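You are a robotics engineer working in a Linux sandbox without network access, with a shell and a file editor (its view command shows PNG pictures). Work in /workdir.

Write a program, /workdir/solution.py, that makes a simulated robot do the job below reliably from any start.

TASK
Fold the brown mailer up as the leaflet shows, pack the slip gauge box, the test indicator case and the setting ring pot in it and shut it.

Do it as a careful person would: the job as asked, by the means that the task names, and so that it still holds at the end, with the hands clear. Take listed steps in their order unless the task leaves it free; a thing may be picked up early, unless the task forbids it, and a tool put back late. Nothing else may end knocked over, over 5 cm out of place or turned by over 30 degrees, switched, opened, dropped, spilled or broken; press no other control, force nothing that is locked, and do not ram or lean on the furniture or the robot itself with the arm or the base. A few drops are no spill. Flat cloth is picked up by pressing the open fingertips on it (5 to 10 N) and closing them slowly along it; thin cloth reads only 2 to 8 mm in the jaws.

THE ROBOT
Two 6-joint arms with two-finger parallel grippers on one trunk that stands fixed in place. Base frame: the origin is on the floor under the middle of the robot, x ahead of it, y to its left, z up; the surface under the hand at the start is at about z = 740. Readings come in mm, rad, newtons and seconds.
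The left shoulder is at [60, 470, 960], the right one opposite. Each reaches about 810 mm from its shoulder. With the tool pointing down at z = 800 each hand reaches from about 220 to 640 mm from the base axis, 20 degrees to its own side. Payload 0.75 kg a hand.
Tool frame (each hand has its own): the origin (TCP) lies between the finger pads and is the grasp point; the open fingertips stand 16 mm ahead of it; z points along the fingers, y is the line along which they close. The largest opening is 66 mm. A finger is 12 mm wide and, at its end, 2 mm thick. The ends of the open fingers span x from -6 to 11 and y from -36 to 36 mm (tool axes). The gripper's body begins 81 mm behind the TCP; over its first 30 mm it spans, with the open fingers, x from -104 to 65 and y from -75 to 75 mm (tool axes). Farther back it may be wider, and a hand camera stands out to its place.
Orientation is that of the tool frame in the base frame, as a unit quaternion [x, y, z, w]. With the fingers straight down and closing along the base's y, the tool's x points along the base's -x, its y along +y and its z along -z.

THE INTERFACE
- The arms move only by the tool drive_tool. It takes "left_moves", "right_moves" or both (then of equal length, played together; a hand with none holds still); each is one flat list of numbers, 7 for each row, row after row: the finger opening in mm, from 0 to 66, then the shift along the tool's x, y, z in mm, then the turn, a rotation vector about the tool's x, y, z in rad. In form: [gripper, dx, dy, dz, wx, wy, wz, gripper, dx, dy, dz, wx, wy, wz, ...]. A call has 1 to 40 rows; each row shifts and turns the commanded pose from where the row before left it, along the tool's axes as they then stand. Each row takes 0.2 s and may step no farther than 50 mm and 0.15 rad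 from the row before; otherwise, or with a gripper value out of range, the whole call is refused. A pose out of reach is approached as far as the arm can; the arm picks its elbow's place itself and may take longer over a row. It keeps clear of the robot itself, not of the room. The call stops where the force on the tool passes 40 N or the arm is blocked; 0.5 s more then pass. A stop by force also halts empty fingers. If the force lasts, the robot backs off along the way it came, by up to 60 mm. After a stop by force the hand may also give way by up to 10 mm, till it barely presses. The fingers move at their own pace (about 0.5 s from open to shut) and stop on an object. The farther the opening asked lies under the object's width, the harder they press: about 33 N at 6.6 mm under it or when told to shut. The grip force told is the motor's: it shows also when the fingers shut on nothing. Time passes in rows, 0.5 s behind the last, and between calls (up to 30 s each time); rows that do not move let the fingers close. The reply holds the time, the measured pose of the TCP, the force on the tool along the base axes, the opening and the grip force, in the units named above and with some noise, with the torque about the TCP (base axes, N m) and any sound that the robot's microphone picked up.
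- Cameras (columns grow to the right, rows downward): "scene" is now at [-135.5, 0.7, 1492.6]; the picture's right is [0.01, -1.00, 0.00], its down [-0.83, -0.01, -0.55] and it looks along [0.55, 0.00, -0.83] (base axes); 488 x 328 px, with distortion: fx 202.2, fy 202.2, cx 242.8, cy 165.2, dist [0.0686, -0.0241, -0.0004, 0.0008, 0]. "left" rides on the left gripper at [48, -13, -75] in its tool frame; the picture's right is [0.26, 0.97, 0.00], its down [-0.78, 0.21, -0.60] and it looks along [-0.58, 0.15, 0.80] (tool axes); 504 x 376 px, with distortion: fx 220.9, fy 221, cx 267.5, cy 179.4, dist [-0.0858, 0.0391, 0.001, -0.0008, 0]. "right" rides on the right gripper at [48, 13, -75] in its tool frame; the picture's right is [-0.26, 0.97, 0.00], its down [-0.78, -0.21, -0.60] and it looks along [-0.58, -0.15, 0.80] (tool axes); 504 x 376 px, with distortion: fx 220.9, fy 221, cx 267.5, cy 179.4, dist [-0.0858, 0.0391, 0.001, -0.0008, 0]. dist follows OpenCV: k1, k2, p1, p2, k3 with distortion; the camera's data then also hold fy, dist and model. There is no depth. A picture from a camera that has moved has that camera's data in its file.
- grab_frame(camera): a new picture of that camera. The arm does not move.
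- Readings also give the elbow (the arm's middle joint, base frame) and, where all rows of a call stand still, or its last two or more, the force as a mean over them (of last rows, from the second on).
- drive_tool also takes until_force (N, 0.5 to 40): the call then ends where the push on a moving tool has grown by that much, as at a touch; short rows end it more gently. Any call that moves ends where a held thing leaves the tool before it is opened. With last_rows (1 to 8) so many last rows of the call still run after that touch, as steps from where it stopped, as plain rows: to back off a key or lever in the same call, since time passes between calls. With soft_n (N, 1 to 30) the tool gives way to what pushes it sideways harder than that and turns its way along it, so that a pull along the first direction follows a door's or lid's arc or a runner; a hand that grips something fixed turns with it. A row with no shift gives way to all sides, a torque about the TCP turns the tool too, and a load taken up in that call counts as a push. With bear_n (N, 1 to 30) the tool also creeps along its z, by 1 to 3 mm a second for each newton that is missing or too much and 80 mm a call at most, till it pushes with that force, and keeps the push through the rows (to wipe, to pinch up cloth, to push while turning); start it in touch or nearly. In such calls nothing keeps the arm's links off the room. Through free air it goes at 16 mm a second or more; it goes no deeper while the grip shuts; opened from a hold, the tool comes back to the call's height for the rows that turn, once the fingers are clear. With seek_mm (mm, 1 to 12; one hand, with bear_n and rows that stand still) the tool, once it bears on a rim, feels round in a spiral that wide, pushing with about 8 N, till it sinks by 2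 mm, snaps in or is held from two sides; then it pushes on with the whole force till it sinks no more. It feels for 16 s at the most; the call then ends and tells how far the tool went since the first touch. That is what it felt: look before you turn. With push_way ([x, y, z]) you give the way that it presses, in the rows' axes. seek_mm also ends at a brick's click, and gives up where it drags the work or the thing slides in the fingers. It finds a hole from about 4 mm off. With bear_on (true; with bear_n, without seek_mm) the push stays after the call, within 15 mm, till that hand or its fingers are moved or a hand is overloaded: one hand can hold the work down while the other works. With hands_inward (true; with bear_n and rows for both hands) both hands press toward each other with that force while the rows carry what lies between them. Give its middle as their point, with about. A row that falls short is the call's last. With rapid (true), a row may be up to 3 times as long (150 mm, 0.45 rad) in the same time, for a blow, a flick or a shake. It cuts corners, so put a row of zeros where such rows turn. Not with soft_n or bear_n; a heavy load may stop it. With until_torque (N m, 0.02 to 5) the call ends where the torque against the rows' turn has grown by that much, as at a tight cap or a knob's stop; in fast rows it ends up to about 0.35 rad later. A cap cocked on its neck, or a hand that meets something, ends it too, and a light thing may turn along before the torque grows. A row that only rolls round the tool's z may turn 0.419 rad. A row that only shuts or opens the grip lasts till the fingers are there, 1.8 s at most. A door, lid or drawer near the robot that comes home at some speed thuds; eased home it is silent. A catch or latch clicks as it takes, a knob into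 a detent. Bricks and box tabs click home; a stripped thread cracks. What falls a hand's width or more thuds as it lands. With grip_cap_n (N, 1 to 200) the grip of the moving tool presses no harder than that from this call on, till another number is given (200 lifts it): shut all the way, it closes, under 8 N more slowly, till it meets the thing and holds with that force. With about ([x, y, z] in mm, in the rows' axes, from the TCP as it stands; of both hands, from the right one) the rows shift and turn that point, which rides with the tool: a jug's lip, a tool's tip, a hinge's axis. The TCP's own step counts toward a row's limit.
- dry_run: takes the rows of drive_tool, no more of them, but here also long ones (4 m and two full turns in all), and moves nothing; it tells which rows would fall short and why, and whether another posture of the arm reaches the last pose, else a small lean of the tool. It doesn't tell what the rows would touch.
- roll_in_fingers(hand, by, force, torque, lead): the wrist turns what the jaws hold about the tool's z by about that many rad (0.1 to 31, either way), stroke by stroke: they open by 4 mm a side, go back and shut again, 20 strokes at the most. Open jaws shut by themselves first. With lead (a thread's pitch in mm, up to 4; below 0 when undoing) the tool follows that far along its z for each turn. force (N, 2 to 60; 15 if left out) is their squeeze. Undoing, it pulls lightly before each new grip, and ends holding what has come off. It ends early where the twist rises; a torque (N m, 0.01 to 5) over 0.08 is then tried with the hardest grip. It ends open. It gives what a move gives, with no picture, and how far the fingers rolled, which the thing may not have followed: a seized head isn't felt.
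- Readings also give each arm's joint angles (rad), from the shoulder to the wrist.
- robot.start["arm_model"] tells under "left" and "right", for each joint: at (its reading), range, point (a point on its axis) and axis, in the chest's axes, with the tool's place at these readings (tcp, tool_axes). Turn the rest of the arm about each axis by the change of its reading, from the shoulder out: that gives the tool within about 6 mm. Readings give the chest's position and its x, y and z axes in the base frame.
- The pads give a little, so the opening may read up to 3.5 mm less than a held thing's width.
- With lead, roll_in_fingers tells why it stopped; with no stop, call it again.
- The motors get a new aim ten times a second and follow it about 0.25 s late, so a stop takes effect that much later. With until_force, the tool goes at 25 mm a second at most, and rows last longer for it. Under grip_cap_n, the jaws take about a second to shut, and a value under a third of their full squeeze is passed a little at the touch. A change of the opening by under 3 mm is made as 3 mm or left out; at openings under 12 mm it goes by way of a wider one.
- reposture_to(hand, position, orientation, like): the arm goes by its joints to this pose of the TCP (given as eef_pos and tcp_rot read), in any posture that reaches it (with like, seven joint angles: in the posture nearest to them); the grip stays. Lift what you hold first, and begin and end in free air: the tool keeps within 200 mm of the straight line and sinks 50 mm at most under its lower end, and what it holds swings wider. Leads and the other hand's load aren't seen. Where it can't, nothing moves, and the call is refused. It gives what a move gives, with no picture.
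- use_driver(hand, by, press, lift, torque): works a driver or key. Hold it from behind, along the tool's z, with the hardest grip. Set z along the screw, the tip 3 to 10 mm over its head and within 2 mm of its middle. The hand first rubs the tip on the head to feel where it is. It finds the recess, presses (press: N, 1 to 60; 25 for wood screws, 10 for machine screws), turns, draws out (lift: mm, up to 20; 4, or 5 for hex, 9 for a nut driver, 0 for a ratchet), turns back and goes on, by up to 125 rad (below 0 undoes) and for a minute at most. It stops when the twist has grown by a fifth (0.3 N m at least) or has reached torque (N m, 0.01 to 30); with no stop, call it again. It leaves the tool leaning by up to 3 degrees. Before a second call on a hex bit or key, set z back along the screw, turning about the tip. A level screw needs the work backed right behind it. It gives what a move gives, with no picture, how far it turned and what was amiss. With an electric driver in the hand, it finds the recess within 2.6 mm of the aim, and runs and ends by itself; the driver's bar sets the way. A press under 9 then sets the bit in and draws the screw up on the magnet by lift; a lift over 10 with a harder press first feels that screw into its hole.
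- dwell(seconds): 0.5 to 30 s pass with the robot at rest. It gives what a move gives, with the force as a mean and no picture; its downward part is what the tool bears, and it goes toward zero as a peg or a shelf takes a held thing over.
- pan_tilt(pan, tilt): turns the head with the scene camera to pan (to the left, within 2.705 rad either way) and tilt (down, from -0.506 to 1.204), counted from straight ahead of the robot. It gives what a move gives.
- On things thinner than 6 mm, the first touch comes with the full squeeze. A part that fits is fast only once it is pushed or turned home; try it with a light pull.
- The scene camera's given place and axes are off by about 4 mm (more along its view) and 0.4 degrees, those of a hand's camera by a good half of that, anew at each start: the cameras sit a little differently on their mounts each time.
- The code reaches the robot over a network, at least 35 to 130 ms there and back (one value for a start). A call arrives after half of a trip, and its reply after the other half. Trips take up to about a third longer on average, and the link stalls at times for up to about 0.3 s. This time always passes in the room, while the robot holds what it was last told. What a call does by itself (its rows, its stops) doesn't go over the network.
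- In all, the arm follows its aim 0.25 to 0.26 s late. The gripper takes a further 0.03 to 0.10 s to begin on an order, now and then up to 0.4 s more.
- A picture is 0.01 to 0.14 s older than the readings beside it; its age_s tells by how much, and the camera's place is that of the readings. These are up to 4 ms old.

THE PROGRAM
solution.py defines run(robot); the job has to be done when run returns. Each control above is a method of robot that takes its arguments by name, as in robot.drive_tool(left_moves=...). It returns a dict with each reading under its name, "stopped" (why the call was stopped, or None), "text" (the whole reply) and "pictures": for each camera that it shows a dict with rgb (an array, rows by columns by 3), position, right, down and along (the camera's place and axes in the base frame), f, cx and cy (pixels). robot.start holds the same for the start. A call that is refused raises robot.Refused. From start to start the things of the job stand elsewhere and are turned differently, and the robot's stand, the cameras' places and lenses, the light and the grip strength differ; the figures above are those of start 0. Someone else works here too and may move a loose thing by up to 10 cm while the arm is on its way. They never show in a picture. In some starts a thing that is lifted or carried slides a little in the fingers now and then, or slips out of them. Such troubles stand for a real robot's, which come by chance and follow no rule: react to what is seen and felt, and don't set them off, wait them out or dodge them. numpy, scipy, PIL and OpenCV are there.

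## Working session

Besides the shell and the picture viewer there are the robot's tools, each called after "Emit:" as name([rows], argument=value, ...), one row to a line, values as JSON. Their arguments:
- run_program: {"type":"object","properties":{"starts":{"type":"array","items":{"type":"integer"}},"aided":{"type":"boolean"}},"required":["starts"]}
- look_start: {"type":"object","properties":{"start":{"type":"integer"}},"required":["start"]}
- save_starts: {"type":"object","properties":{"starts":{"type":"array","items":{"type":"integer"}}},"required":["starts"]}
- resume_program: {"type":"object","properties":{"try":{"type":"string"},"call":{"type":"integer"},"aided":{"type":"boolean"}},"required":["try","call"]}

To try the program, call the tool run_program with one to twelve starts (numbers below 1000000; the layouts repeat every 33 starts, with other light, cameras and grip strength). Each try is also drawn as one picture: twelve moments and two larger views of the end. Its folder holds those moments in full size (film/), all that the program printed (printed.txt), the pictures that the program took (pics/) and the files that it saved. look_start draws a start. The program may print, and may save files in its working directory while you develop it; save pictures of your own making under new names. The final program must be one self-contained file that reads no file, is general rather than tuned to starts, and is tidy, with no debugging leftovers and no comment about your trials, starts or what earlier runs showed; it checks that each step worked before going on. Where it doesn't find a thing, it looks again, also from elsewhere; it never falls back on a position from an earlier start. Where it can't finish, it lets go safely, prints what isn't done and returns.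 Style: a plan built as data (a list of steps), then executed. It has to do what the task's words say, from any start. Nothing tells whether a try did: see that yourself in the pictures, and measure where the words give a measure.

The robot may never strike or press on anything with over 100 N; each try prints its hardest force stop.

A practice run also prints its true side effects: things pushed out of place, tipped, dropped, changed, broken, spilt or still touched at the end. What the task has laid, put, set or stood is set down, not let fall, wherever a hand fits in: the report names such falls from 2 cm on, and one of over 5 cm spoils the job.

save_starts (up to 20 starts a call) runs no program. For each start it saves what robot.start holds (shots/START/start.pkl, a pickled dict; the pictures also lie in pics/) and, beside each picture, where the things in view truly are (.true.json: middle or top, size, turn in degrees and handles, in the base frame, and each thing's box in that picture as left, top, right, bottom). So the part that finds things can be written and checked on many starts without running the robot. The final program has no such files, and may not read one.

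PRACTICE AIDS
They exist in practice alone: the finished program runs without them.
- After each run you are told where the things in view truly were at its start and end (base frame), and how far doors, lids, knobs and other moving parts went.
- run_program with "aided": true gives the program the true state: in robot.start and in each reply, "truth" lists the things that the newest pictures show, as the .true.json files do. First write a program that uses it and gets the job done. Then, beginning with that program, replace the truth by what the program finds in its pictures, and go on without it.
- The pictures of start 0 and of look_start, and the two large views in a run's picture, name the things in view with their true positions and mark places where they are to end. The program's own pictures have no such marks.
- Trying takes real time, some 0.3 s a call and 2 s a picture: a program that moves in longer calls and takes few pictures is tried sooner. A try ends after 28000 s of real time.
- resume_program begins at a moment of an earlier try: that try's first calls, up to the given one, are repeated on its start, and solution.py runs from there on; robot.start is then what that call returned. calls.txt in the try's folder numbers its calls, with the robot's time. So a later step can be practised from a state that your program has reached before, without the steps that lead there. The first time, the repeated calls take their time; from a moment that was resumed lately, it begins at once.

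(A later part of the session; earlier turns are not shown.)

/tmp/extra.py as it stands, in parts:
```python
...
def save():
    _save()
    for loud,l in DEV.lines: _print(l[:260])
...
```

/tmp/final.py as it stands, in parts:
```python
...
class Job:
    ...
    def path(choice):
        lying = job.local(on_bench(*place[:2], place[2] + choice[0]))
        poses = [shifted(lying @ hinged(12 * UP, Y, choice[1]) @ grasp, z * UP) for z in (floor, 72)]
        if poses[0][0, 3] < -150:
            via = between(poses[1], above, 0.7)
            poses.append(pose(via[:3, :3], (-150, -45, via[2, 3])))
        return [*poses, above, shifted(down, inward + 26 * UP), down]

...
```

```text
truly, at the start (base frame, mm): brown mailer middle [348.0, -287.0, 741.0], turned -95.0 degrees; slip gauge box middle [551.0, 62.0, 754.0], turned -86.0 degrees; brown mailer inside top [352.0, -288.0, 743.0], turned -95.0 degrees; test indicator case middle [471.0, 62.0, 754.0], turned -95.0 degrees; setting ring pot middle [393.0, 62.0, 754.0], turned -90.0 degrees; brown mailer right back ear middle [419.0, -413.0, 741.0], turned to 0.0 degrees (shut 90.0, open 0.0); brown mailer right lid wing middle [504.0, -407.0, 741.0], turned to 0.0 degrees (shut 90.0, open 0.0); brown mailer back wall middle [431.0, -294.0, 741.0], turned to -0.0 degrees (shut 90.0, open 0.0); brown mailer lid middle [512.0, -301.0, 741.0], turned to -0.0 degrees (shut 90.0, open 0.0); brown mailer right outer wall middle [337.0, -412.0, 741.0], turned to -0.0 degrees (shut 90.0, open 0.0); brown mailer right wall top middle [335.0, -442.0, 741.0], turned to 0.0 degrees (shut 90.0, open 0.0); brown mailer right inner wall middle [332.0, -471.0, 741.0], turned to 0.0 degrees (shut 90.0, open 0.0); brown mailer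 tuck flap middle [589.0, -308.0, 741.0], turned to -0.0 degrees (shut 90.0, open 0.0); brown mailer right front ear middle [256.0, -400.0, 741.0], turned to -0.0 degrees (shut 90.0, open 0.0); brown mailer front wall middle [265.0, -280.0, 741.0], turned to 0.0 degrees (shut 90.0, open 0.0); brown mailer left lid wing middle [522.0, -195.0, 741.0], turned to 0.0 degrees (shut 90.0, open 0.0)
truly, at the end (base frame, mm): brown mailer left wall top middle [370.0, -57.0, 795.0], turned to 80.0 degrees (shut 90.0, open 0.0); brown mailer right wall top middle [380.0, -247.0, 795.0], turned to 80.5 degrees (shut 90.0, open 0.0); brown mailer left lid wing middle [371.0, -65.0, 773.0], turned to 88.8 degrees (shut 90.0, open 0.0); brown mailer left outer wall middle [370.0, -53.0, 768.0], turned to 89.6 degrees (shut 90.0, open 0.0); brown mailer left inner wall middle [370.0, -61.0, 770.0], turned to 99.1 degrees (shut 90.0, open 0.0); brown mailer right lid wing middle [380.0, -239.0, 773.0], turned to 88.8 degrees (shut 90.0, open 0.0); brown mailer right inner wall middle [380.0, -243.0, 770.0], turned to 98.6 degrees (shut 90.0, open 0.0); brown mailer right outer wall middle [380.0, -250.0, 768.0], turned to 89.5 degrees (shut 90.0, open 0.0); brown mailer lid middle [376.0, -152.0, 792.0], turned to 91.5 degrees (shut 90.0, open 0.0); brown mailer front wall middle [318.0, -155.0, 768.0], turned to 89.4 degrees (shut 90.0, open 0.0); brown mailer tuck flap middle [321.0, -155.0, 767.0], turned to 88.0 degrees (shut 90.0, open 0.0); brown mailer back wall middle [431.0, -149.0, 768.0], turned to 90.9 degrees (shut 90.0, open 0.0); outgoing tray middle [469.0, 60.0, 747.0], turned -90.0 degrees; red banana plug middle [502.0, 195.0, 746.0], turned -90.0 degrees; red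 banana plug middle [502.0, 235.0, 746.0], turned -90.0 degrees; yellow banana plug middle [502.0, 280.0, 746.0], turned -90.0 degrees
truly, parts that move: brown mailer right back ear turns from 90 (shut) to 0 (open) degrees: 0 at the start, -42 to 160.6 on the way, 89.5 at the end; brown mailer right lid wing turns from 90 (shut) to 0 (open) degrees: 0 at the start, -0.4 to 116.2 on the way, 88.8 at the end; brown mailer back wall turns from 90 (shut) to 0 (open) degrees: -0 at the start, -0 to 161.4 on the way, 90.9 at the end; brown mailer lid turns from 90 (shut) to 0 (open) degrees: -0 at the start, -0.1 to 91.5 on the way, 91.5 at the end; brown mailer right outer wall turns from 90 (shut) to 0 (open) degrees: -0 at the start, -0 to 90.5 on the way, 89.5 at the end; brown mailer right wall top turns from 90 (shut) to 0 (open) degrees: 0 at the start, 0 to 99 on the way, 80.5 at the end; brown mailer right inner wall turns from 90 (shut) to 0 (open) degrees: 0 at the start, 0 to 107.1 on the way, 98.6 at the end; brown mailer tuck flap turns from 90 (shut) to 0 (open) degrees: -0 at the start, -0 to 121.2 on the way, 88 at the end
slide the blank between the hands: stopped in row 30 (left hand): the force on the tool changed by as much as was asked
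The mailer is folded, packed and shut.

start 154: the program ran to its end; ended at 1017 s after 582 calls; force stops 0; side effects: none; picture: runs/098_start154/film.png
truly, at the start (base frame, mm): brown mailer middle [364.0, -213.0, 741.0], turned -79.0 degrees; slip gauge box middle [428.0, 125.0, 754.0], turned 100.0 degrees; brown mailer inside top [368.0, -212.0, 743.0], turned -79.0 degrees; test indicator case middle [508.0, 134.0, 754.0], turned 91.0 degrees; setting ring pot middle [585.0, 143.0, 754.0], turned 96.0 degrees; brown mailer back wall middle [446.0, -197.0, 741.0], turned to -0.0 degrees (shut 90.0, open 0.0); brown mailer right outer wall middle [387.0, -336.0, 741.0], turned to -0.0 degrees (shut 90.0, open 0.0); brown mailer right back ear middle [466.0, -315.0, 741.0], turned to 0.0 degrees (shut 90.0, open 0.0); brown mailer front wall middle [283.0, -228.0, 741.0], turned to 0.0 degrees (shut 90.0, open 0.0); brown mailer right wall top middle [392.0, -365.0, 741.0], turned to 0.0 degrees (shut 90.0, open 0.0); brown mailer right front ear middle [306.0, -345.0, 741.0], turned to -0.0 degrees (shut 90.0, open 0.0); brown mailer lid middle [526.0, -182.0, 741.0], turned to -0.0 degrees (shut 90.0, open 0.0); brown mailer right inner wall middle [398.0, -394.0, 741.0], turned to 0.0 degrees (shut 90.0, open 0.0); brown mailer right lid wing middle [546.0, -287.0, 741.0], turned to 0.0 degrees (shut 90.0, open 0.0); brown mailer left outer wall middle [341.0, -90.0, 741.0], turned to -0.0 degrees (shut 90.0, open 0.0); brown mailer left back ear middle [422.0, -80.0, 741.0], turned to 0.0 degrees (shut 90.0, open 0.0)
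truly, at the end (base frame, mm): brown mailer left wall top middle [385.0, 6.0, 795.0], turned to 80.2 degrees (shut 90.0, open 0.0); brown mailer right wall top middle [385.0, -184.0, 795.0], turned to 80.1 degrees (shut 90.0, open 0.0); brown mailer left lid wing middle [385.0, -2.0, 773.0], turned to 88.8 degrees (shut 90.0, open 0.0); brown mailer left outer wall middle [385.0, 10.0, 768.0], turned to 89.6 degrees (shut 90.0, open 0.0); brown mailer left inner wall middle [385.0, 2.0, 770.0], turned to 99.0 degrees (shut 90.0, open 0.0); brown mailer right lid wing middle [385.0, -176.0, 773.0], turned to 88.8 degrees (shut 90.0, open 0.0); brown mailer right inner wall middle [385.0, -180.0, 770.0], turned to 99.0 degrees (shut 90.0, open 0.0); brown mailer right outer wall middle [385.0, -187.0, 768.0], turned to 89.6 degrees (shut 90.0, open 0.0); brown mailer lid middle [386.0, -89.0, 792.0], turned to 91.5 degrees (shut 90.0, open 0.0); brown mailer front wall middle [328.0, -89.0, 768.0], turned to 89.4 degrees (shut 90.0, open 0.0); brown mailer tuck flap middle [331.0, -89.0, 767.0], turned to 88.0 degrees (shut 90.0, open 0.0); brown mailer back wall middle [441.0, -89.0, 768.0], turned to 90.9 degrees (shut 90.0, open 0.0); outgoing tray middle [510.0, 136.0, 747.0], turned 95.0 degrees; red banana plug middle [552.0, 245.0, 746.0], turned -90.0 degrees; red banana plug middle [552.0, 285.0, 746.0], turned -90.0 degrees; yellow banana plug middle [552.0, 330.0, 746.0], turned -90.0 degrees
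truly, parts that move: brown mailer back wall turns from 90 (shut) to 0 (open) degrees: -0 at the start, -0 to 161.5 on the way, 90.9 at the end; brown mailer right outer wall turns from 90 (shut) to 0 (open) degrees: -0 at the start, -0 to 90.5 on the way, 89.6 at the end; brown mailer right back ear turns from 90 (shut) to 0 (open) degrees: 0 at the start, -75.9 to 155.1 on the way, 89.5 at the end; brown mailer front wall turns from 90 (shut) to 0 (open) degrees: 0 at the start, 0 to 91 on the way, 89.4 at the end; brown mailer right wall top turns from 90 (shut) to 0 (open) degrees: 0 at the start, 0 to 99 on the way, 80.1 at the end; brown mailer right front ear turns from 90 (shut) to 0 (open) degrees: -0 at the start, -0 to 150 on the way, 89.5 at the end; brown mailer lid turns from 90 (shut) to 0 (open) degrees: -0 at the start, -0.2 to 91.5 on the way, 91.5 at the end; brown mailer right inner wall turns from 90 (shut) to 0 (open) degrees: 0 at the start, 0 to 109.1 on the way, 99 at the end
The mailer is folded, packed and shut.

start 171: the program ran to its end; ended at 1173 s after 667 calls; force stops 0; side effects: none; picture: runs/098_start171/film.png
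truly, at the start (base frame, mm): brown mailer middle [312.0, -312.0, 741.0], turned -107.0 degrees; slip gauge box middle [437.0, 12.0, 754.0], turned -91.0 degrees; brown mailer inside top [316.0, -313.0, 743.0], turned -107.0 degrees; test indicator case middle [358.0, 19.0, 754.0], turned -100.0 degrees; setting ring pot middle [280.0, 26.0, 754.0], turned -95.0 degrees; outgoing tray middle [358.0, 19.0, 747.0], turned -95.0 degrees; brown mailer left inner wall middle [365.0, -135.0, 741.0], turned to 0.0 degrees (shut 90.0, open 0.0); brown mailer left front ear middle [268.0, -174.0, 741.0], turned to -0.0 degrees (shut 90.0, open 0.0); brown mailer lid middle [469.0, -359.0, 741.0], turned to -0.0 degrees (shut 90.0, open 0.0); brown mailer left wall top middle [356.0, -164.0, 741.0], turned to 0.0 degrees (shut 90.0, open 0.0); brown mailer back wall middle [392.0, -336.0, 741.0], turned to -0.0 degrees (shut 90.0, open 0.0); brown mailer right lid wing middle [440.0, -461.0, 741.0], turned to 0.0 degrees (shut 90.0, open 0.0); brown mailer right back ear middle [356.0, -450.0, 741.0], turned to 0.0 degrees (shut 90.0, open 0.0); brown mailer left outer wall middle [348.0, -192.0, 741.0], turned to -0.0 degrees (shut 90.0, open 0.0); brown mailer tuck flap middle [544.0, -381.0, 741.0], turned to -0.0 degrees (shut 90.0, open 0.0); red banana plug middle [452.0, 145.0, 746.0], turned -90.0 degrees
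truly, at the end (base frame, mm): brown mailer left wall top middle [384.0, -111.0, 795.0], turned to 79.9 degrees (shut 90.0, open 0.0); brown mailer right wall top middle [386.0, -301.0, 795.0], turned to 79.8 degrees (shut 90.0, open 0.0); brown mailer left lid wing middle [384.0, -118.0, 773.0], turned to 88.8 degrees (shut 90.0, open 0.0); brown mailer left outer wall middle [383.0, -107.0, 768.0], turned to 89.6 degrees (shut 90.0, open 0.0); brown mailer left inner wall middle [384.0, -114.0, 770.0], turned to 99.2 degrees (shut 90.0, open 0.0); brown mailer right lid wing middle [386.0, -293.0, 773.0], turned to 88.8 degrees (shut 90.0, open 0.0); brown mailer right inner wall middle [386.0, -297.0, 770.0], turned to 99.3 degrees (shut 90.0, open 0.0); brown mailer right outer wall middle [386.0, -304.0, 768.0], turned to 89.6 degrees (shut 90.0, open 0.0); brown mailer lid middle [385.0, -206.0, 792.0], turned to 91.5 degrees (shut 90.0, open 0.0); brown mailer front wall middle [328.0, -207.0, 768.0], turned to 89.4 degrees (shut 90.0, open 0.0); brown mailer tuck flap middle [331.0, -206.0, 767.0], turned to 88.0 degrees (shut 90.0, open 0.0); outgoing tray middle [359.0, 21.0, 747.0], turned -95.0 degrees; brown mailer back wall middle [441.0, -205.0, 768.0], turned to 90.9 degrees (shut 90.0, open 0.0); red banana plug middle [452.0, 145.0, 746.0], turned -90.0 degrees; red banana plug middle [452.0, 185.0, 746.0], turned -90.0 degrees; yellow banana plug middle [452.0, 230.0, 746.0], turned -90.0 degrees
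truly, parts that move: brown mailer left inner wall turns from 90 (shut) to 0 (open) degrees: 0 at the start, 0 to 110.3 on the way, 99.2 at the end; brown mailer left front ear turns from 90 (shut) to 0 (open) degrees: -0 at the start, -0 to 157.9 on the way, 89.5 at the end; brown mailer lid turns from 90 (shut) to 0 (open) degrees: -0 at the start, -0 to 91.5 on the way, 91.5 at the end; brown mailer left wall top turns from 90 (shut) to 0 (open) degrees: 0 at the start, -0.3 to 99.2 on the way, 79.9 at the end; brown mailer back wall turns from 90 (shut) to 0 (open) degrees: -0 at the start, -0 to 161.3 on the way, 90.9 at the end; brown mailer right lid wing turns from 90 (shut) to 0 (open) degrees: 0 at the start, -0.5 to 115.5 on the way, 88.8 at the end; brown mailer right back ear turns from 90 (shut) to 0 (open) degrees: 0 at the start, -42.2 to 151.3 on the way, 89.5 at the end; brown mailer left outer wall turns from 90 (shut) to 0 (open) degrees: -0 at the start, -0 to 90.5 on the way, 89.6 at the end
slide the blank between the hands: stopped in row 3 (right hand): the force on the tool changed by as much as was asked
slide the blank between the hands: stopped in row 8 (right hand): the force on the tool changed by as much as was asked
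The mailer is folded, packed and shut.

start 177: the program ran to its end; ended at 1042 s after 592 calls; force stops 0; side effects: none; picture: runs/098_start177/film.png
truly, at the start (base frame, mm): brown mailer middle [368.0, -233.0, 741.0], turned -105.0 degrees; slip gauge box middle [490.0, 138.0, 754.0], turned -82.0 degrees; brown mailer inside top [372.0, -234.0, 743.0], turned -105.0 degrees; test indicator case middle [410.0, 133.0, 754.0], turned -91.0 degrees; setting ring pot middle [332.0, 128.0, 754.0], turned -86.0 degrees; brown mailer front wall middle [288.0, -212.0, 741.0], turned to 0.0 degrees (shut 90.0, open 0.0); brown mailer back wall middle [448.0, -255.0, 741.0], turned to -0.0 degrees (shut 90.0, open 0.0); brown mailer left outer wall middle [401.0, -113.0, 741.0], turned to -0.0 degrees (shut 90.0, open 0.0); brown mailer left front ear middle [321.0, -97.0, 741.0], turned to -0.0 degrees (shut 90.0, open 0.0); brown mailer right outer wall middle [335.0, -354.0, 741.0], turned to -0.0 degrees (shut 90.0, open 0.0); brown mailer left back ear middle [478.0, -139.0, 741.0], turned to 0.0 degrees (shut 90.0, open 0.0); brown mailer left wall top middle [409.0, -84.0, 741.0], turned to 0.0 degrees (shut 90.0, open 0.0); brown mailer right front ear middle [258.0, -327.0, 741.0], turned to -0.0 degrees (shut 90.0, open 0.0); brown mailer right back ear middle [415.0, -370.0, 741.0], turned to 0.0 degrees (shut 90.0, open 0.0); brown mailer right wall top middle [327.0, -383.0, 741.0], turned to 0.0 degrees (shut 90.0, open 0.0); brown mailer left inner wall middle [416.0, -56.0, 741.0], turned to 0.0 degrees (shut 90.0, open 0.0)
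truly, at the end (base frame, mm): brown mailer left wall top middle [398.0, 9.0, 795.0], turned to 80.4 degrees (shut 90.0, open 0.0); brown mailer right wall top middle [398.0, -181.0, 795.0], turned to 79.6 degrees (shut 90.0, open 0.0); brown mailer left lid wing middle [398.0, 1.0, 773.0], turned to 88.8 degrees (shut 90.0, open 0.0); brown mailer left outer wall middle [398.0, 12.0, 768.0], turned to 89.6 degrees (shut 90.0, open 0.0); brown mailer left inner wall middle [398.0, 5.0, 770.0], turned to 98.8 degrees (shut 90.0, open 0.0); brown mailer right lid wing middle [398.0, -174.0, 773.0], turned to 88.8 degrees (shut 90.0, open 0.0); brown mailer right inner wall middle [398.0, -178.0, 770.0], turned to 99.5 degrees (shut 90.0, open 0.0); brown mailer right outer wall middle [398.0, -185.0, 768.0], turned to 89.6 degrees (shut 90.0, open 0.0); brown mailer lid middle [399.0, -86.0, 792.0], turned to 91.4 degrees (shut 90.0, open 0.0); outgoing tray middle [410.0, 132.0, 747.0], turned -88.0 degrees; brown mailer front wall middle [341.0, -86.0, 768.0], turned to 89.4 degrees (shut 90.0, open 0.0); brown mailer tuck flap middle [344.0, -86.0, 767.0], turned to 88.1 degrees (shut 90.0, open 0.0); brown mailer back wall middle [454.0, -86.0, 768.0], turned to 91.0 degrees (shut 90.0, open 0.0); red banana plug middle [502.0, 245.0, 746.0], turned -90.0 degrees; red banana plug middle [502.0, 285.0, 746.0], turned -90.0 degrees; yellow banana plug middle [502.0, 330.0, 746.0], turned -90.0 degrees
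truly, parts that move: brown mailer front wall turns from 90 (shut) to 0 (open) degrees: 0 at the start, 0 to 91.3 on the way, 89.4 at the end; brown mailer back wall turns from 90 (shut) to 0 (open) degrees: -0 at the start, -0 to 161.5 on the way, 91 at the end; brown mailer left outer wall turns from 90 (shut) to 0 (open) degrees: -0 at the start, -0.1 to 90.5 on the way, 89.6 at the end; brown mailer left front ear turns from 90 (shut) to 0 (open) degrees: -0 at the start, -0 to 160.3 on the way, 89.5 at the end; brown mailer right outer wall turns from 90 (shut) to 0 (open) degrees: -0 at the start, -0 to 90.5 on the way, 89.6 at the end; brown mailer left back ear turns from 90 (shut) to 0 (open) degrees: 0 at the start, -75.9 to 144.1 on the way, 89.5 at the end; brown mailer left wall top turns from 90 (shut) to 0 (open) degrees: 0 at the start, -0.3 to 98.9 on the way, 80.4 at the end; brown mailer right front ear turns from 90 (shut) to 0 (open) degrees: -0 at the start, -0 to 152.1 on the way, 89.5 at the end
The mailer is folded, packed and shut.
```

```bash
cd /workdir && md5sum solution.py && cp solution.py /tmp/final_098.py && ls runs | grep 098 && ls runs/098_start171 runs/098_start171/film && for d in runs/098_start*; do echo "== $d"; cat $d/printed.txt; done
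```

```text
c74625d7cc7ce464b7bcad2ee36af8a0  solution.py
098_start145
098_start146
098_start147
098_start148
098_start149
098_start150
098_start151
098_start152
098_start153
098_start154
098_start171
098_start177
runs/098_start171:
calls.txt
film
film.png
pics
printed.txt
solution.py

runs/098_start171/film:
00_0s.png
01_143s.png
02_343s.png
03_420s.png
04_625s.png
05_749s.png
06_831s.png
07_924s.png
08_1061s.png
09_1122s.png
10_1145s.png
11_1173s.png
== runs/098_start145
The mailer is folded, packed and shut.
== runs/098_start146
The mailer is folded, packed and shut.
== runs/098_start147
The mailer is folded, packed and shut.
== runs/098_start148
The mailer is folded, packed and shut.
== runs/098_start149
The mailer is folded, packed and shut.
== runs/098_start150
The mailer is folded, packed and shut.
== runs/098_start151
The mailer is folded, packed and shut.
== runs/098_start152
The mailer is folded, packed and shut.
== runs/098_start153
slide the blank between the hands: stopped in row 30 (left hand): the force on the tool changed by as much as was asked
The mailer is folded, packed and shut.
== runs/098_start154
The mailer is folded, packed and shut.
== runs/098_start171
slide the blank between the hands: stopped in row 3 (right hand): the force on the tool changed by as much as was asked
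slide the blank between the hands: stopped in row 8 (right hand): the force on the tool changed by as much as was asked
The mailer is folded, packed and shut.
== runs/098_start177
The mailer is folded, packed and shut.
```

View /workdir/runs/098_start171/film.png

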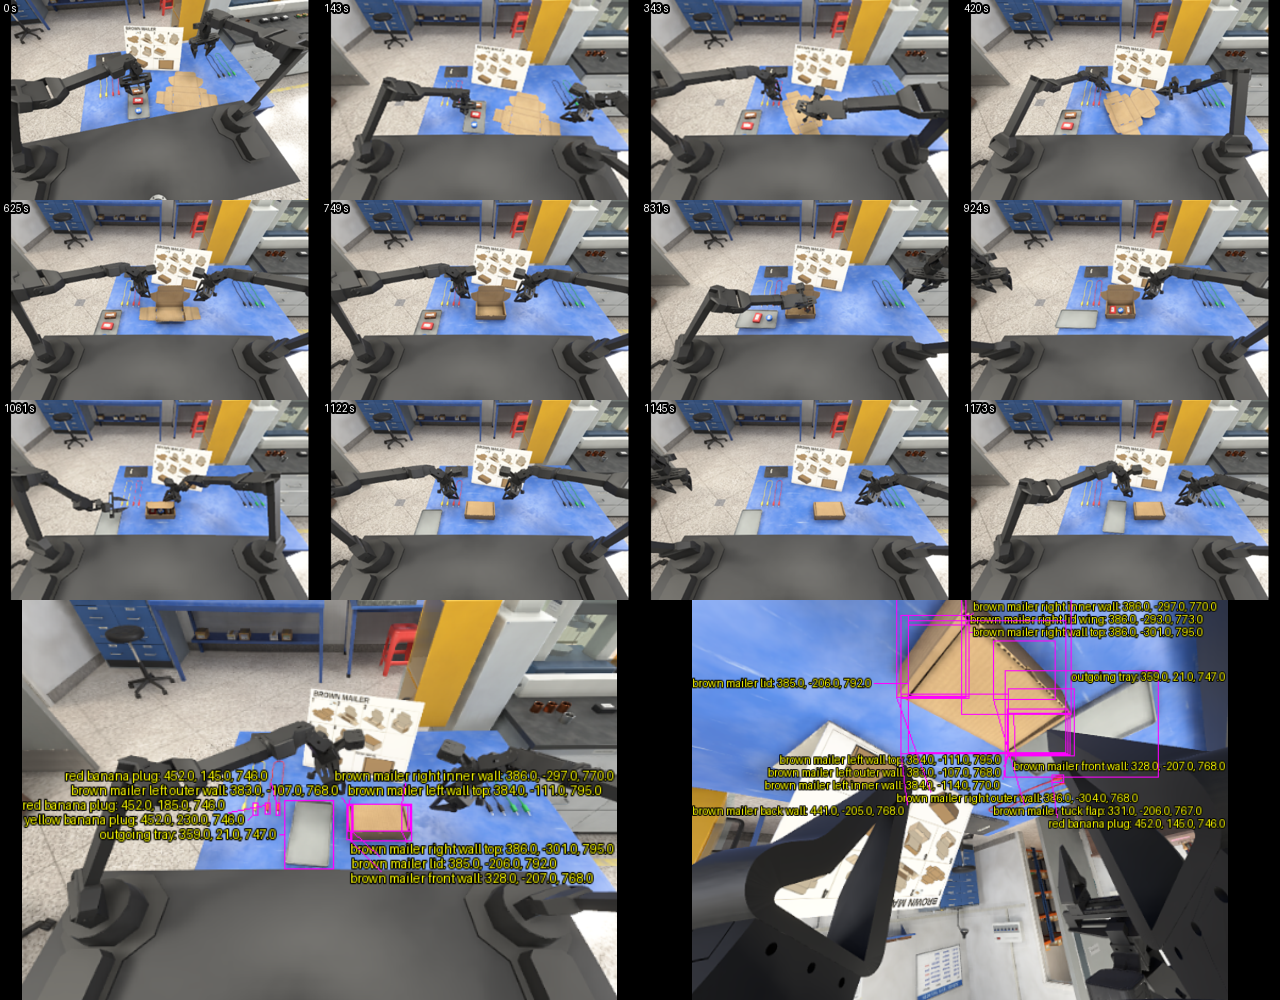

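```bash
cd /workdir && head -5 runs/098_start171/calls.txt && for d in runs/098_start*; do echo "== $d $(wc -l < $d/calls.txt) $(ls $d/pics | wc -l)"; grep -i -E "stop|slip|left the|thud|fell|refus" $d/calls.txt | cut -c1-220 | head -12; done; ls runs/098_start145/pics | tail -30
```

```text
1 2.4 s reposture_to
2 3.8 s reposture_to
3 5.0 s pan_tilt
4 6.6 s dwell
5 6.7 s grab_frame
== runs/098_start145 586 288
== runs/098_start146 567 274
== runs/098_start147 592 292
== runs/098_start148 576 282
== runs/098_start149 588 290
== runs/098_start150 598 296
== runs/098_start151 588 290
== runs/098_start152 576 282
== runs/098_start153 594 290
== runs/098_start154 582 282
== runs/098_start171 667 332
== runs/098_start177 592 290
562_left.json
562_left.png
563_right.json
563_right.png
566_scene.json
566_scene.png
591_scene.json
591_scene.png
592_left.json
592_left.png
593_right.json
593_right.png
596_scene.json
596_scene.png
603_scene.json
603_scene.png
604_left.json
604_left.png
605_right.json
605_right.png
607_scene.json
607_scene.png
616_scene.json
616_scene.png
620_scene.json
620_scene.png
621_left.json
621_left.png
622_right.json
622_right.png
```

```bash
cd /workdir && sed -n '/^def pack/,$p' solution.py | head -420
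```

```text
def pack(job, item):
    """Takes a thing from where it lies and sets it down in the box, or else back where it was."""
    arm, width = job.left, item.size[1]
    job.stand_aside(job.right)
    place = locate(job, item)
    if place is None:
        raise Setback(f'the {item.name} is not in sight')
    if not at_its_spot(job, item, place):
        path = pick_up(job, item, place)
        try:
            arm.move(*path[1:-2], carrying=True, step=24)
            job.glance(arm)
            arm.move(path[-2], carrying=True)
            arm.learn(0.8 * (arm.held_up < 7))
            arm.move(shifted(path[-1], -UP), step=8, carrying=True)
            if arm.width < width - 5 or arm.held_up > 9:
                job.blocked[item.name] += 1
                raise Setback(f'the {item.name} has not come down at its spot')
        except Setback:
            if arm.width > width - 5:
                arm.move(shifted(arm.goal, (path[1] - arm.goal)[2, 3] * UP), *path[2:-3], path[1], path[0], step=15)
            raise
        arm.set_grip(width + 5)
        inward = np.sign(item.roll) * X
        arm.move(shifted(path[-1], 4 * inward + 20 * UP), shifted(path[-1], 20 * inward + (0, -45, 110)))
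        job.rig.wait(0.5)
        place, clearness = find_item(job, item, job.view(arm), apply(job.rig.frame, (*item.spot, 0)), 36)
        if clearness < 0.3 or not at_its_spot(job, item, place):
            raise Setback(f'the {item.name} is not seen at its spot')
    job.notes.add(item.name)


# ------------------------------------------------------------------------------------- shutting it

def fold_tuck(job):
    """Creases the tuck flap between the fingers, while the other hand holds the lid by its side."""
    arm, holder, lid = job.right, job.left, job.angles['lid']

    def hold(*args, **options):
        return at_flap(flap_frame(job, -1, lid, 170), 15, -1, *args, **options)

    def flap(*args, **options):
        return at_flap(flap_frame(job, 0, lid), 30, -1, *args, **options)
    start = job.angles['tuck']
    holder.travel(hold(75, 18, 36).pose, 36)
    job.glance(holder)
    holder.move(hold(-12, 18, 36))
    pinch(holder, 'the lid')
    holder.move(hold(-12, force=-6 * UP))
    arm.travel(flap(62, 18, 36, start).pose, 36)
    arm.move(flap(12, 18, 36, start))
    pinch(arm, 'the tuck flap')
    job.rig.move({holder: [hold(-12, force=vec(0, 2, -6))],
                  arm: [flap(12, turn=a) for a in np.linspace(start, 92, 8)]})
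    job.rig.wait(5)
    arm.move(*(flap(12, turn=a) for a in (80, 65, 54)))
    arm.set_grip(30)
    arm.move(flap(70, 15, 30, 54))
    holder.move(hold(-12))
    holder.set_grip(24)
    holder.move(hold(65, 12, 24))
    job.angles['tuck'] = 52


def on_lid(job, angle, y, gap=0, force=0):
    """The right hand's shut fingers on the sloping lid, at a given y."""
    frame = job.frames(lid=angle)['lid']
    point = apply(frame, (20, 109.5, 0))
    point = point + frame[:3, 1] * (y - point[1]) / frame[1, 1] + gap * UP
    T = aim(ZERO, 190, 45)
    corner = max((vec(x, w, 16) for x in (-2, 8) for w in (-2, 2)), key=lambda c: T[:3, :3] @ c @ frame[:3, 2])
    return Way(shifted(T, point - apply(T, corner)), -force * UP)


def fold_wings(job):
    """Creases the lid and both wings, and lowers the lid so that the wings stay inside the walls."""
    def both(path, **options):
        job.rig.move({arm: path(-arm.side) for arm in job.arms}, **options)

    def wing(s, lid, *args, y=168, lean=15, **options):
        return at_flap(flap_frame(job, s, lid, y), -lean * s, -s, *args, **options)

    def sweep(s, lid, angle, force=None):
        """The inside finger, come round to the wing's outside, wedges it toward the other finger."""
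        r, d = 28, ramp(angle, (0, 45, 90, 150), (8, 4, 1.5, 2))
        u, n = r * cos(angle) + d * sin(angle), r * sin(angle) - d * cos(angle)
        if force is None:
            force = flap_frame(job, s, lid)[:3, :3] @ vec(-sin(angle), 0, cos(angle)) * 3 * soft(angle, 60, 80)
        grip = ramp(angle, (0, 70, 102, 112), (10, n + 17, n + 17, n + 4))
        return wing(s, lid, u, n, grip, force=force, y=180, lean=22)

    def leave(s):
        return [wing(s, 46, u, n, 38, y=180, lean=22) for u, n in ((0, 30), (20, 28), (50, 28))]

    def bend(angles):
        lid = 2 if max(angles.values()) > 90 else 10
        both(lambda s: [wing(s, lid, 12, turn=a) for a in np.linspace(bent[s], angles[s], 7)[1:]])
        bent.update(angles)

    def check(caught, where):
        if caught:
            job.angles.update({'lid': 14, 'left wing': 62, 'right wing': 62})
            raise Setback(f'a wing has caught {where}')

    def lower(angle, force):
        job.right.move(on_lid(job, angle, -5, 0, force), step=10)
        check(job.right.held_up > 8, 'on its wall')
    start = job.angles['lid']
    bent = {s: job.angles[f'{SIDES[s]} wing'] for s in SIDES}
    for arm in job.arms:
        arm.travel(shifted(wing(-arm.side, start, 100, 22, 44, bent[-arm.side]).pose, 30 * UP), 44, wrist=-1)
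    job.glance(job.left)
    both(lambda s: [wing(s, start, u, 22, 44, bent[s]) for u in (60, 12)])
    both(lambda s: [wing(s, start, 12, turn=bent[s])], settle=4)
    if not all(0.7 < arm.width < 6 for arm in job.arms):
        raise Setback('a wing is not between the fingers')
    if max(bent.values()) < 20:
        both(lambda s: [wing(s, a, 12, force=vec(0, -soft(a, 10, 16), -5)) for a in (start, 8, 16, 24, 32, 20, 10)])
    for s in SIDES:
        bend({s: 108, -s: 60})
        job.rig.wait(SETTING_TIME)
        bend({s: 60, -s: 60})
    both(lambda s: [wing(s, 10, 12, 12, 24, 60)], settle=2)
    both(lambda s: [wing(s, 10, 60, 12, 24, 60), wing(s, 10, 64, 12, 24, 30), wing(s, 10, 46, 18, 24)])
    both(lambda s: [sweep(s, 10, a) for a in (55, 65, 75, 90, 102, 112)])
    check(any(arm.width > arm.grip + 4 for arm in job.arms), 'between the fingers')
    both(lambda s: [sweep(s, a, 112, vec(-3 * s, -1, -2)) for a in (15, 25, 35, 46)])
    job.angles.update({'lid': 46, 'left wing': 100, 'right wing': 100})
    job.right.move(*leave(1))
    job.right.travel(on_lid(job, 46, -5, 35).pose, 0, wrist=-1)
    lower(46, 2)
    job.left.move(*leave(-1), shifted(leave(-1)[-1].pose, vec(-60, -30, 30)))
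    for angle in (56, 72):
        lower(angle, 3)
    job.rig.wait(3)
    job.right.move(on_lid(job, 55, -5, 0, 1), on_lid(job, 42, -5), on_lid(job, 40, -5, 40))
    job.angles.update({'lid': 40, 'left wing': 88, 'right wing': 88})


def shut_lid(job):
    """Steers the tuck flap behind the front wall with one finger and closes the lid with the other."""
    arm, backstop = job.left, job.right
    lid, tuck = job.angles['lid'], job.angles['tuck']

    def behind(y, z, force=0):
        T = tool(ZERO, heading(180, 52) - np.tan(np.radians(12)) * Y, -Y)
        return Way(with_finger(T, -UP, 60, vec(28, y, z)), -force * UP)

    def fork(dip):
        return tool(ZERO, heading(90, dip) + 0.3 * X, -X)

    def steer(a, b, r, grip, gap=0):
        """The front finger on the tuck flap, with the lid at the angle a and the flap at b."""
        frames = job.frames(lid=a, tuck=b)
        point = apply(frames['tuck'], (0, 219 + r, -gap))
        push = ramp(b, (tuck, 92), (0, 175)) / r
        weight = max(0, ramp(a, (40, 70), (20, 220)) - push * (r + 109.5 * cos(b))) / 75 * (grip < 45)
        force = frames['tuck'][:3, :3] @ vec(0, ramp(b, (60, 100), (-0.4, 0)), 1) * push
        T = with_finger(fork(ramp(b, (50, 105), (86, 76))), -Y, grip, point)
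        return Way(shifted(T, T[:3, 2]), force + frames['lid'][:3, 2] * weight, grip)

    def close(a, grip, dip, force, gap=0):
        frame = job.frames(lid=a)['lid']
        return Way(with_finger(fork(dip), Y, grip, apply(frame, (0, 182, -gap))), force * frame[:3, 2], grip)
    backstop.travel(behind(78, 60).pose, 60)
    arm.travel(shifted(steer(lid, tuck, 32, 50, 25).pose, 20 * UP), 50)
    job.glance(arm)
    backstop.move(behind(72, 20), behind(66, 8), step=20)
    backstop.learn()
    backstop.move(behind(62, 6), behind(62, 0), behind(62, 0, 10), step=4)
    arm.move(steer(lid, tuck, 32, 50, 10))
    arm.learn()
    top = max(lid + 2, 50)
    for b in np.linspace(tuck, 104, 5):
        arm.move(steer(ramp(b, (tuck, 76), (lid, top)), b, 32, 50), step=10)
        arm.learn(0.5)
    arm.move(Way(arm.goal, job.rig.frame[:3, :3].T @ arm.force), grip=38, settle=2)
    for a, b in ((52, 116), (58, 116), (64, 116), (69, 114), (73, 110)):
        if a > lid:
            arm.move(steer(a, b, 38 * cos(a - 14) / sin(b), 38), step=10)
            arm.learn(0.5)
    arm.trim = np.zeros(6)
    arm.move(close(74, 46, 76, 2.5), close(76, 56, 78, 3))
    for a, force in ((82, 4), (87, 5), (90, 8), (90, 12)):
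        arm.move(close(a, 56, 80, force), settle=2)
    job.rig.wait(SETTING_TIME)
    if arm.held_up < 7.5:
        job.notes.add('lid pressed home')
    job.rig.move({arm: [close(90, 56, 80, 0), close(90, 56, 80, 0, 80)], backstop: [behind(62, 0), behind(78, 60)]})
    job.angles.update(lid=91, tuck=88)


def in_trays_way(job):
    """How far the box has to go to the right, so that the tray can come back."""
    box = apply(job.rig.frame, block((200, 116, 0, 0)))
    return box[:, 1].max() + 35 - tray_outline(job.tray_home)[:, 1].min()


def clear_tray_home(job):
    shift_box(job, vec(PACKING_SITE[0], job.place[1] - in_trays_way(job) - 10, -90))


# ---------------------------------------------------------------------------------------- the plan

# What is done, how it is told that it is done, the creases that it may turn, the steps that must
# still hold when it is tried, and how often it may be tried.
Step = namedtuple('Step', 'title act done creases needs tries', defaults=((), (), 4))
FOR_WALLS = Step('turn the box to face the robot', lambda job: carry(job, wall_site(job)),
                 lambda job: near(job.place, wall_site(job), 45, 10), ['front'])
FOR_PACKING = Step('bring the box to the middle', centre_box, lambda job: near(job.place, PACKING_SITE, 22, 5))
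TRAY_ASIDE = Step('slide the tray aside', lambda job: move_tray(job, job.tray_away),
                  lambda job: near(job.tray, job.tray_away, 20, 20))
FLAT = Step('slide the blank between the hands', drag_blank,
            lambda job: near(job.place, job.flat_site, 14, 5), tries=10)
FOR_BACK = Step('bring the blank back between the hands', lambda job: carry(job, job.flat_site),
                lambda job: near(job.place, job.flat_site, 24, 7), ['front'])


def least(job, *creases):
    return min(job.angles[name] for name in creases)


def ears(s):
    creases = named(s, 'front ear', 'back ear')
    return Step(f'fold the {SIDES[s]} ears in', lambda job: fold_ears(job, s),
                lambda job: least(job, *creases) > 78, ['front', 'back', *creases], [FOR_WALLS])


def wall(s):
    return Step(f'roll the {SIDES[s]} wall and lock it', lambda job: roll_wall(job, s),
                lambda job: f'{SIDES[s]} wall' in job.notes and job.angles[f'{SIDES[s]} outer'] > 80,
                ['front', 'back', *named(s, 'outer', 'top', 'inner')], [FOR_WALLS, ears(s)])


def packing(item):
    return Step(f'pack the {item.name}', lambda job: pack(job, item), lambda job: item.name in job.notes,
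                needs=[FOR_PACKING], tries=6)


LID_PARTS = ['lid', 'tuck', 'left wing', 'right wing']
WINGS = Step('fold the wings in and lower the lid', fold_wings,
             lambda job: job.angles['lid'] > 30 and least(job, 'left wing', 'right wing') > 76,
             LID_PARTS, [FOR_PACKING], 3)
PLAN = [
    Step('find the things', Job.survey, lambda job: 'charted' in job.notes),
    Step('get to know the arms', Job.calibrate, lambda job: len(job.rounds) > 0),
    Step('find the things more exactly', Job.survey, lambda job: 'charted exactly' in job.notes),
    TRAY_ASIDE,
    FLAT,
    Step('get to know the arms at the site', Job.calibrate, lambda job: len(job.rounds) > 1),
    Step('break the front and back creases', open_up,
         lambda job: job.angles['front'] > 28 and job.angles['back'] > 14, ['front', 'back', 'lid'], tries=3),
    Step('stand the back wall up', raise_back, lambda job: job.angles['back'] > 80,
         ['back', 'lid', 'left back ear', 'right back ear'], [FOR_BACK], 3),
    FOR_WALLS,
    ears(-1),
    ears(1),
    wall(1),
    wall(-1),
    FOR_PACKING,
    Step('draw the tray out from under the stand', draw_tray_out,
         lambda job: tray_outline(job.tray)[:, 0].min() > UNDER_STAND + 20),
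    *map(packing, ITEMS),
    TRAY_ASIDE,
    Step('crease the tuck flap', fold_tuck, lambda job: job.angles['tuck'] > 38, ['lid', 'tuck'], [FOR_PACKING]),
    WINGS,
    Step('shut the lid', shut_lid, lambda job: 'lid pressed home' in job.notes and least(job, 'lid', 'tuck') > 78,
         LID_PARTS, [FOR_PACKING, WINGS]),
    Step("clear the tray's place", clear_tray_home, lambda job: in_trays_way(job) < 5),
    Step('slide the tray back', lambda job: move_tray(job, job.tray_home),
         lambda job: near(job.tray, job.tray_home, 20, 10)),
]


class Unfinished(Exception):
    """A step has failed as often as it may."""


def carry_out(job, step):
    for attempt in range(step.tries):
        if step.done(job):
            return
        for needed in step.needs:
            carry_out(job, needed)
        job.attempt = attempt
        try:
            step.act(job)
        except Setback as setback:
            print(f'{step.title}: {setback}')
            job.back_off()
        if job.rounds:
            job.look(step.creases)
    if not step.done(job):
        raise Unfinished(step.title)


def run(robot):
    job = Job(robot)
    for index, step in enumerate(PLAN):
        try:
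            carry_out(job, step)
        except (Setback, Unfinished) as trouble:
            job.back_off()
            print(f'Stopped ({trouble}). Not done: ' + '; '.join(step.title for step in PLAN[index:]))
            return
    print('The mailer is folded, packed and shut.')
```

```bash
cd /workdir && cat > /tmp/mont.py <<'EOF'
import glob, json, os, sys
import numpy as np
from PIL import Image, ImageDraw
run = sys.argv[1]
ds = sorted(glob.glob(f'runs/{run}_start*'))
W, H = 210, 150
sheet = Image.new('RGB', (W * 6, H * len(ds)))
for r, d in enumerate(ds):
    ps = sorted(glob.glob(d + '/pics/*_scene.png'))
    for c, k in enumerate((-10, -9, -8, -7, -6, -1)):
        im = Image.open(ps[k]).convert('RGB')
        w, h = im.size
        im = im.crop((w // 2 - 75, h // 2 - 45, w // 2 + 100, h // 2 + 80)).resize((W, H), Image.LANCZOS)
        ImageDraw.Draw(im).text((2, 2), d[-3:] + ' ' + os.path.basename(ps[k])[:3], fill='yellow')
        sheet.paste(im, (c * W, r * H))
sheet.crop((0, 0, W * 6, H * 6)).save('/tmp/mont_a.png')
sheet.crop((0, H * 6, W * 6, H * 12)).save('/tmp/mont_b.png')
EOF
python3 /tmp/mont.py 098
```

```text
(no output)
```

View /tmp/mont_a.png

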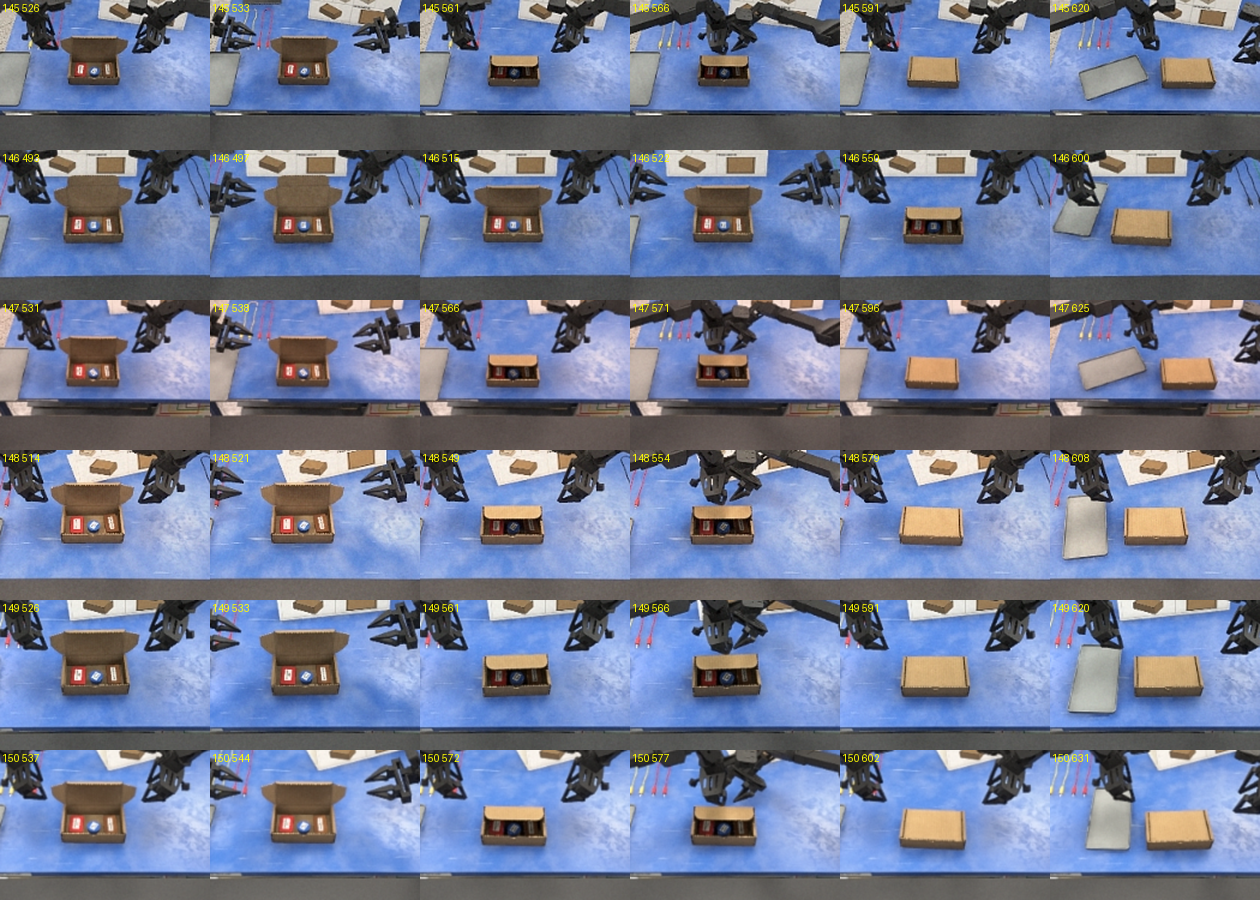

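View /tmp/mont_b.png

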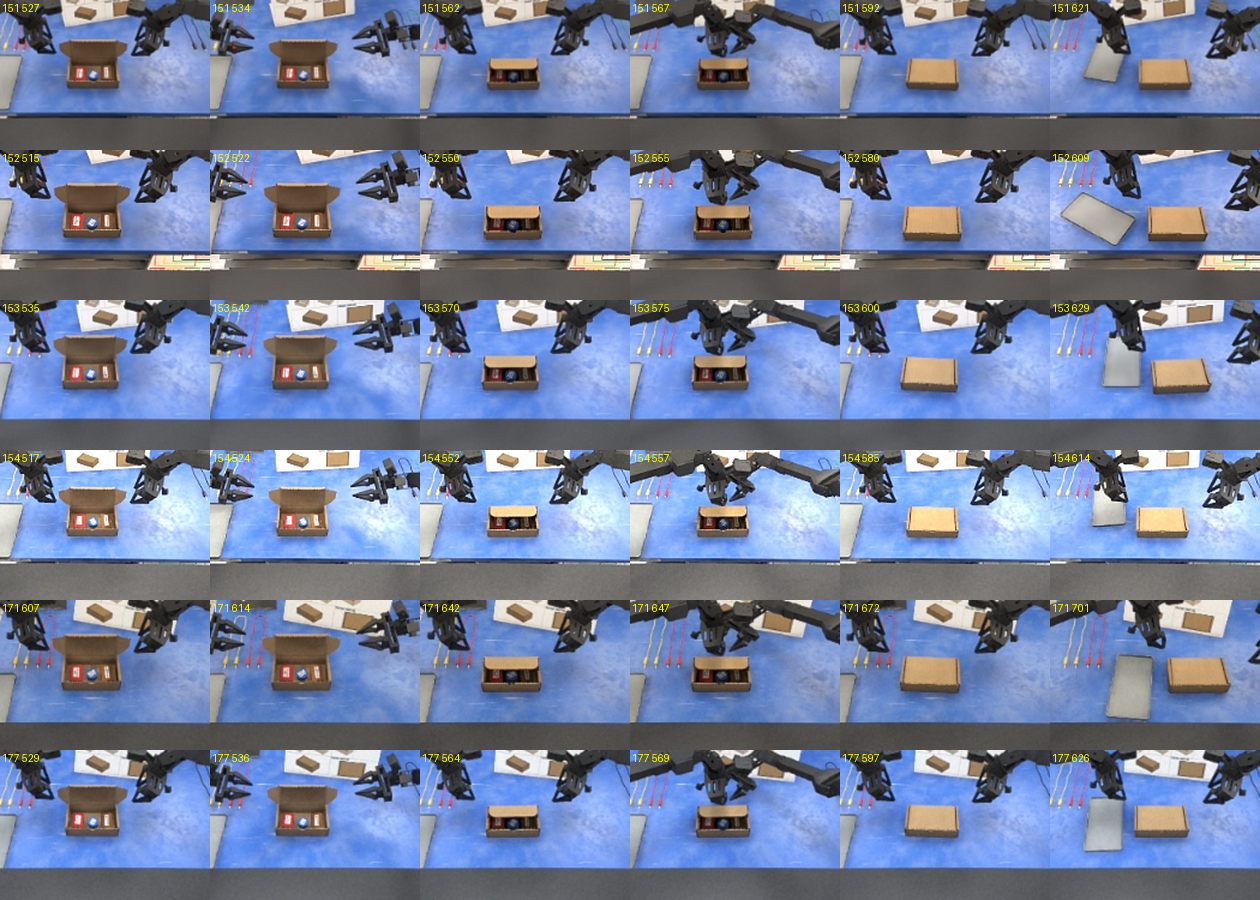

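```bash
cd /workdir && sed -n 1215,1320p solution.py && cat > /tmp/mont2.py <<'EOF'
import glob, os, sys
from PIL import Image, ImageDraw
d = sys.argv[1]; a, b = int(sys.argv[2]), int(sys.argv[3])
ps = sorted(glob.glob(d + '/pics/*_scene.png'))[a:b]
W, H = 300, 200
sheet = Image.new('RGB', (W * 4, H * ((len(ps) + 3) // 4)))
for i, p in enumerate(ps):
    im = Image.open(p).convert('RGB'); w, h = im.size
    im = im.crop((w // 2 - 110, h // 2 - 85, w // 2 + 160, h // 2 + 95)).resize((W, H), Image.LANCZOS)
    ImageDraw.Draw(im).text((2, 2), os.path.basename(p)[:3], fill='yellow')
    sheet.paste(im, (i % 4 * W, i // 4 * H))
sheet.save('/tmp/mont_c.png')
EOF
python3 /tmp/mont2.py runs/098_start171 4 24
```

```text
    arm.set_grip(20)
    arm.move(grip(job.tray, 80, *choice))


def look_at_tray(job):
    job.stand_aside(job.left)
    find_tray(job, job.view(), 200)


def move_tray(job, goal):
    look_at_tray(job)
    if 'tray slid' not in job.notes:
        job.tray_home = job.tray
    slide_tray(job, goal)
    look_at_tray(job)


def tray_outline(place):
    return apply(on_bench(*place), block(TRAY))


def draw_tray_out(job):
    """Brings the tray into the room that the folded box has left, where a hand gets at all its things."""
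    move_tray(job, tray_parking(job, UNDER_STAND + 70, 135))


def flat_site(job):
    """Where the flat blank lies best for both hands, clear of the stand and the leaflet."""
    def cost(place):
        points = apply(on_bench(*place), np.vstack([RIM_POINTS[::3], (-85, 335, 0), (-45, 400, 0)]))
        lacks = (45 - on_map(job.clutter, points), 190 - points[:, 0])
        return (np.maximum(lacks, 0).max(1) ** 2).sum() / 8 + norm((place - (408, -42, -152)) * (0.5, 1, 2))
    options = itertools.product(range(384, 409, 4), range(-54, -23, 6), range(-158, -145, 3))
    return min(map(np.array, options), key=cost).astype(float)


def drag_poses(job, arm, point, places):
    """The poses of a fingertip that stays on one point of the blank, or None if it cannot."""
    spots = [apply(on_bench(*place), point) for place in places]
    creeps = [0.28 * (b - a) @ on_bench(*place)[:3, :3] for a, b, place in zip(spots, spots[1:], places)]
    if inside_blank(point + np.cumsum(creeps, 0)).min() < 14:
        return None
    for dip, swing in ((62, -30), (62, -10), (75, -20), (50, -30), (42, -25)):
        way = spots[len(spots) // 2] - arm.shoulder
        azimuth = np.degrees(np.arctan2(way[1], way[0])) + swing * arm.side
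        poses = [aim(spot + 0.5 * UP, azimuth, dip, tip=TIP + 5 * X) for spot in spots]
        joints = [arm.solve(T) for T in (shifted(poses[0], 50 * UP), *poses, shifted(poses[-1], 50 * UP))]
        if min(map(arm.margin, joints)) > 0.15 and np.abs(np.diff(joints, axis=0)).max() < 0.7:
            if job.rig.room(vec(*(arm.balls(q, 0)[8:] for q in joints))).min() > 24:
                return [job.local(T) for T in poses]
    return None


def drag_blank(job):
    """Slides and turns the flat blank a stretch toward its site, under two fingertips."""
    rim = RIM_POINTS[::4]
    tray = distance_map(footprint([tray_outline(job.tray)[:16]]))
    start, middle, goal = slide_path(np.minimum(job.clutter, tray), rim, job.place, job.flat_site)
    goal = goal + np.clip((goal - start) / 3, (-10, -10, -6), (10, 10, 6))
    stretch = np.vstack([np.linspace(start, middle, 5)[:-1], np.linspace(middle, goal, 7)])
    points = [vec(x, y, CARD) for x, y in ((0, 235), (0, -80), (0, 160), (0, 0))]
    points += [vec(s * x, y, CARD) for s in SIDES
               for x, y in ((180, 0), (130, 0), (110, -75), (60, -80), (110, 75), (95, 172), (55, 190))]
    for count in range(len(stretch), 1, -1):
        places = stretch[:count]
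        left, right = ([poses for point in points if (poses := drag_poses(job, arm, point, places))]
                       for arm in job.arms)

        def gap(pair):
            return min((job.rig.frame @ a - job.rig.frame @ b)[1, 3] for a, b in zip(*pair))
        pair = max(itertools.product(left, right), key=gap, default=None)
        if pair and gap(pair) > 170:
            paths = dict(zip(job.arms, pair))
            break
    else:
        places = np.linspace(start, vec(*goal[:2], start[2]), 7)[:4]
        alone = ({arm: poses} for arm in job.arms if (poses := drag_poses(job, arm, vec(0, 50, CARD), places)))
        paths = next(alone, None)
        if paths is None:
            raise Setback('the blank is out of reach')
    for arm, poses in paths.items():
        arm.travel(shifted(poses[0], 50 * UP), 0)
    job.glance(job.right)
    force = 8
    job.rig.move({arm: [shifted(poses[0], 8 * UP)] for arm, poses in paths.items()})
    job.rig.move({arm: [poses[0], Way(poses[0], -force * UP)] for arm, poses in paths.items()}, step=4)
    # A fingertip that creeps off the card jams on the bench, so the drag ends where the push grows.
    job.rig.move({arm: [Way(b, force * (0.45 * unit((b - a)[:3, 3] + 1e-3 * UP) - UP))
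                        for a, b in zip(poses, poses[1:])] + [Way(poses[-1], -force * UP)]
                  for arm, poses in paths.items()}, step=12, until_force=22)
    job.rig.move({arm: [poses[-1], shifted(poses[-1], 50 * UP)] for arm, poses in paths.items()})
    job.place = places[-1]


# ------------------------------------------------------------------------------ folding up the box

SETTING_TIME = 8


def press(arm, T, force):
    """Sets the fingertips down at a pose and bears on them."""
    arm.move(shifted(T, 8 * UP))
    arm.move(T, Way(T, -force * UP), step=4)


def lift_off(arm, height=60):
```

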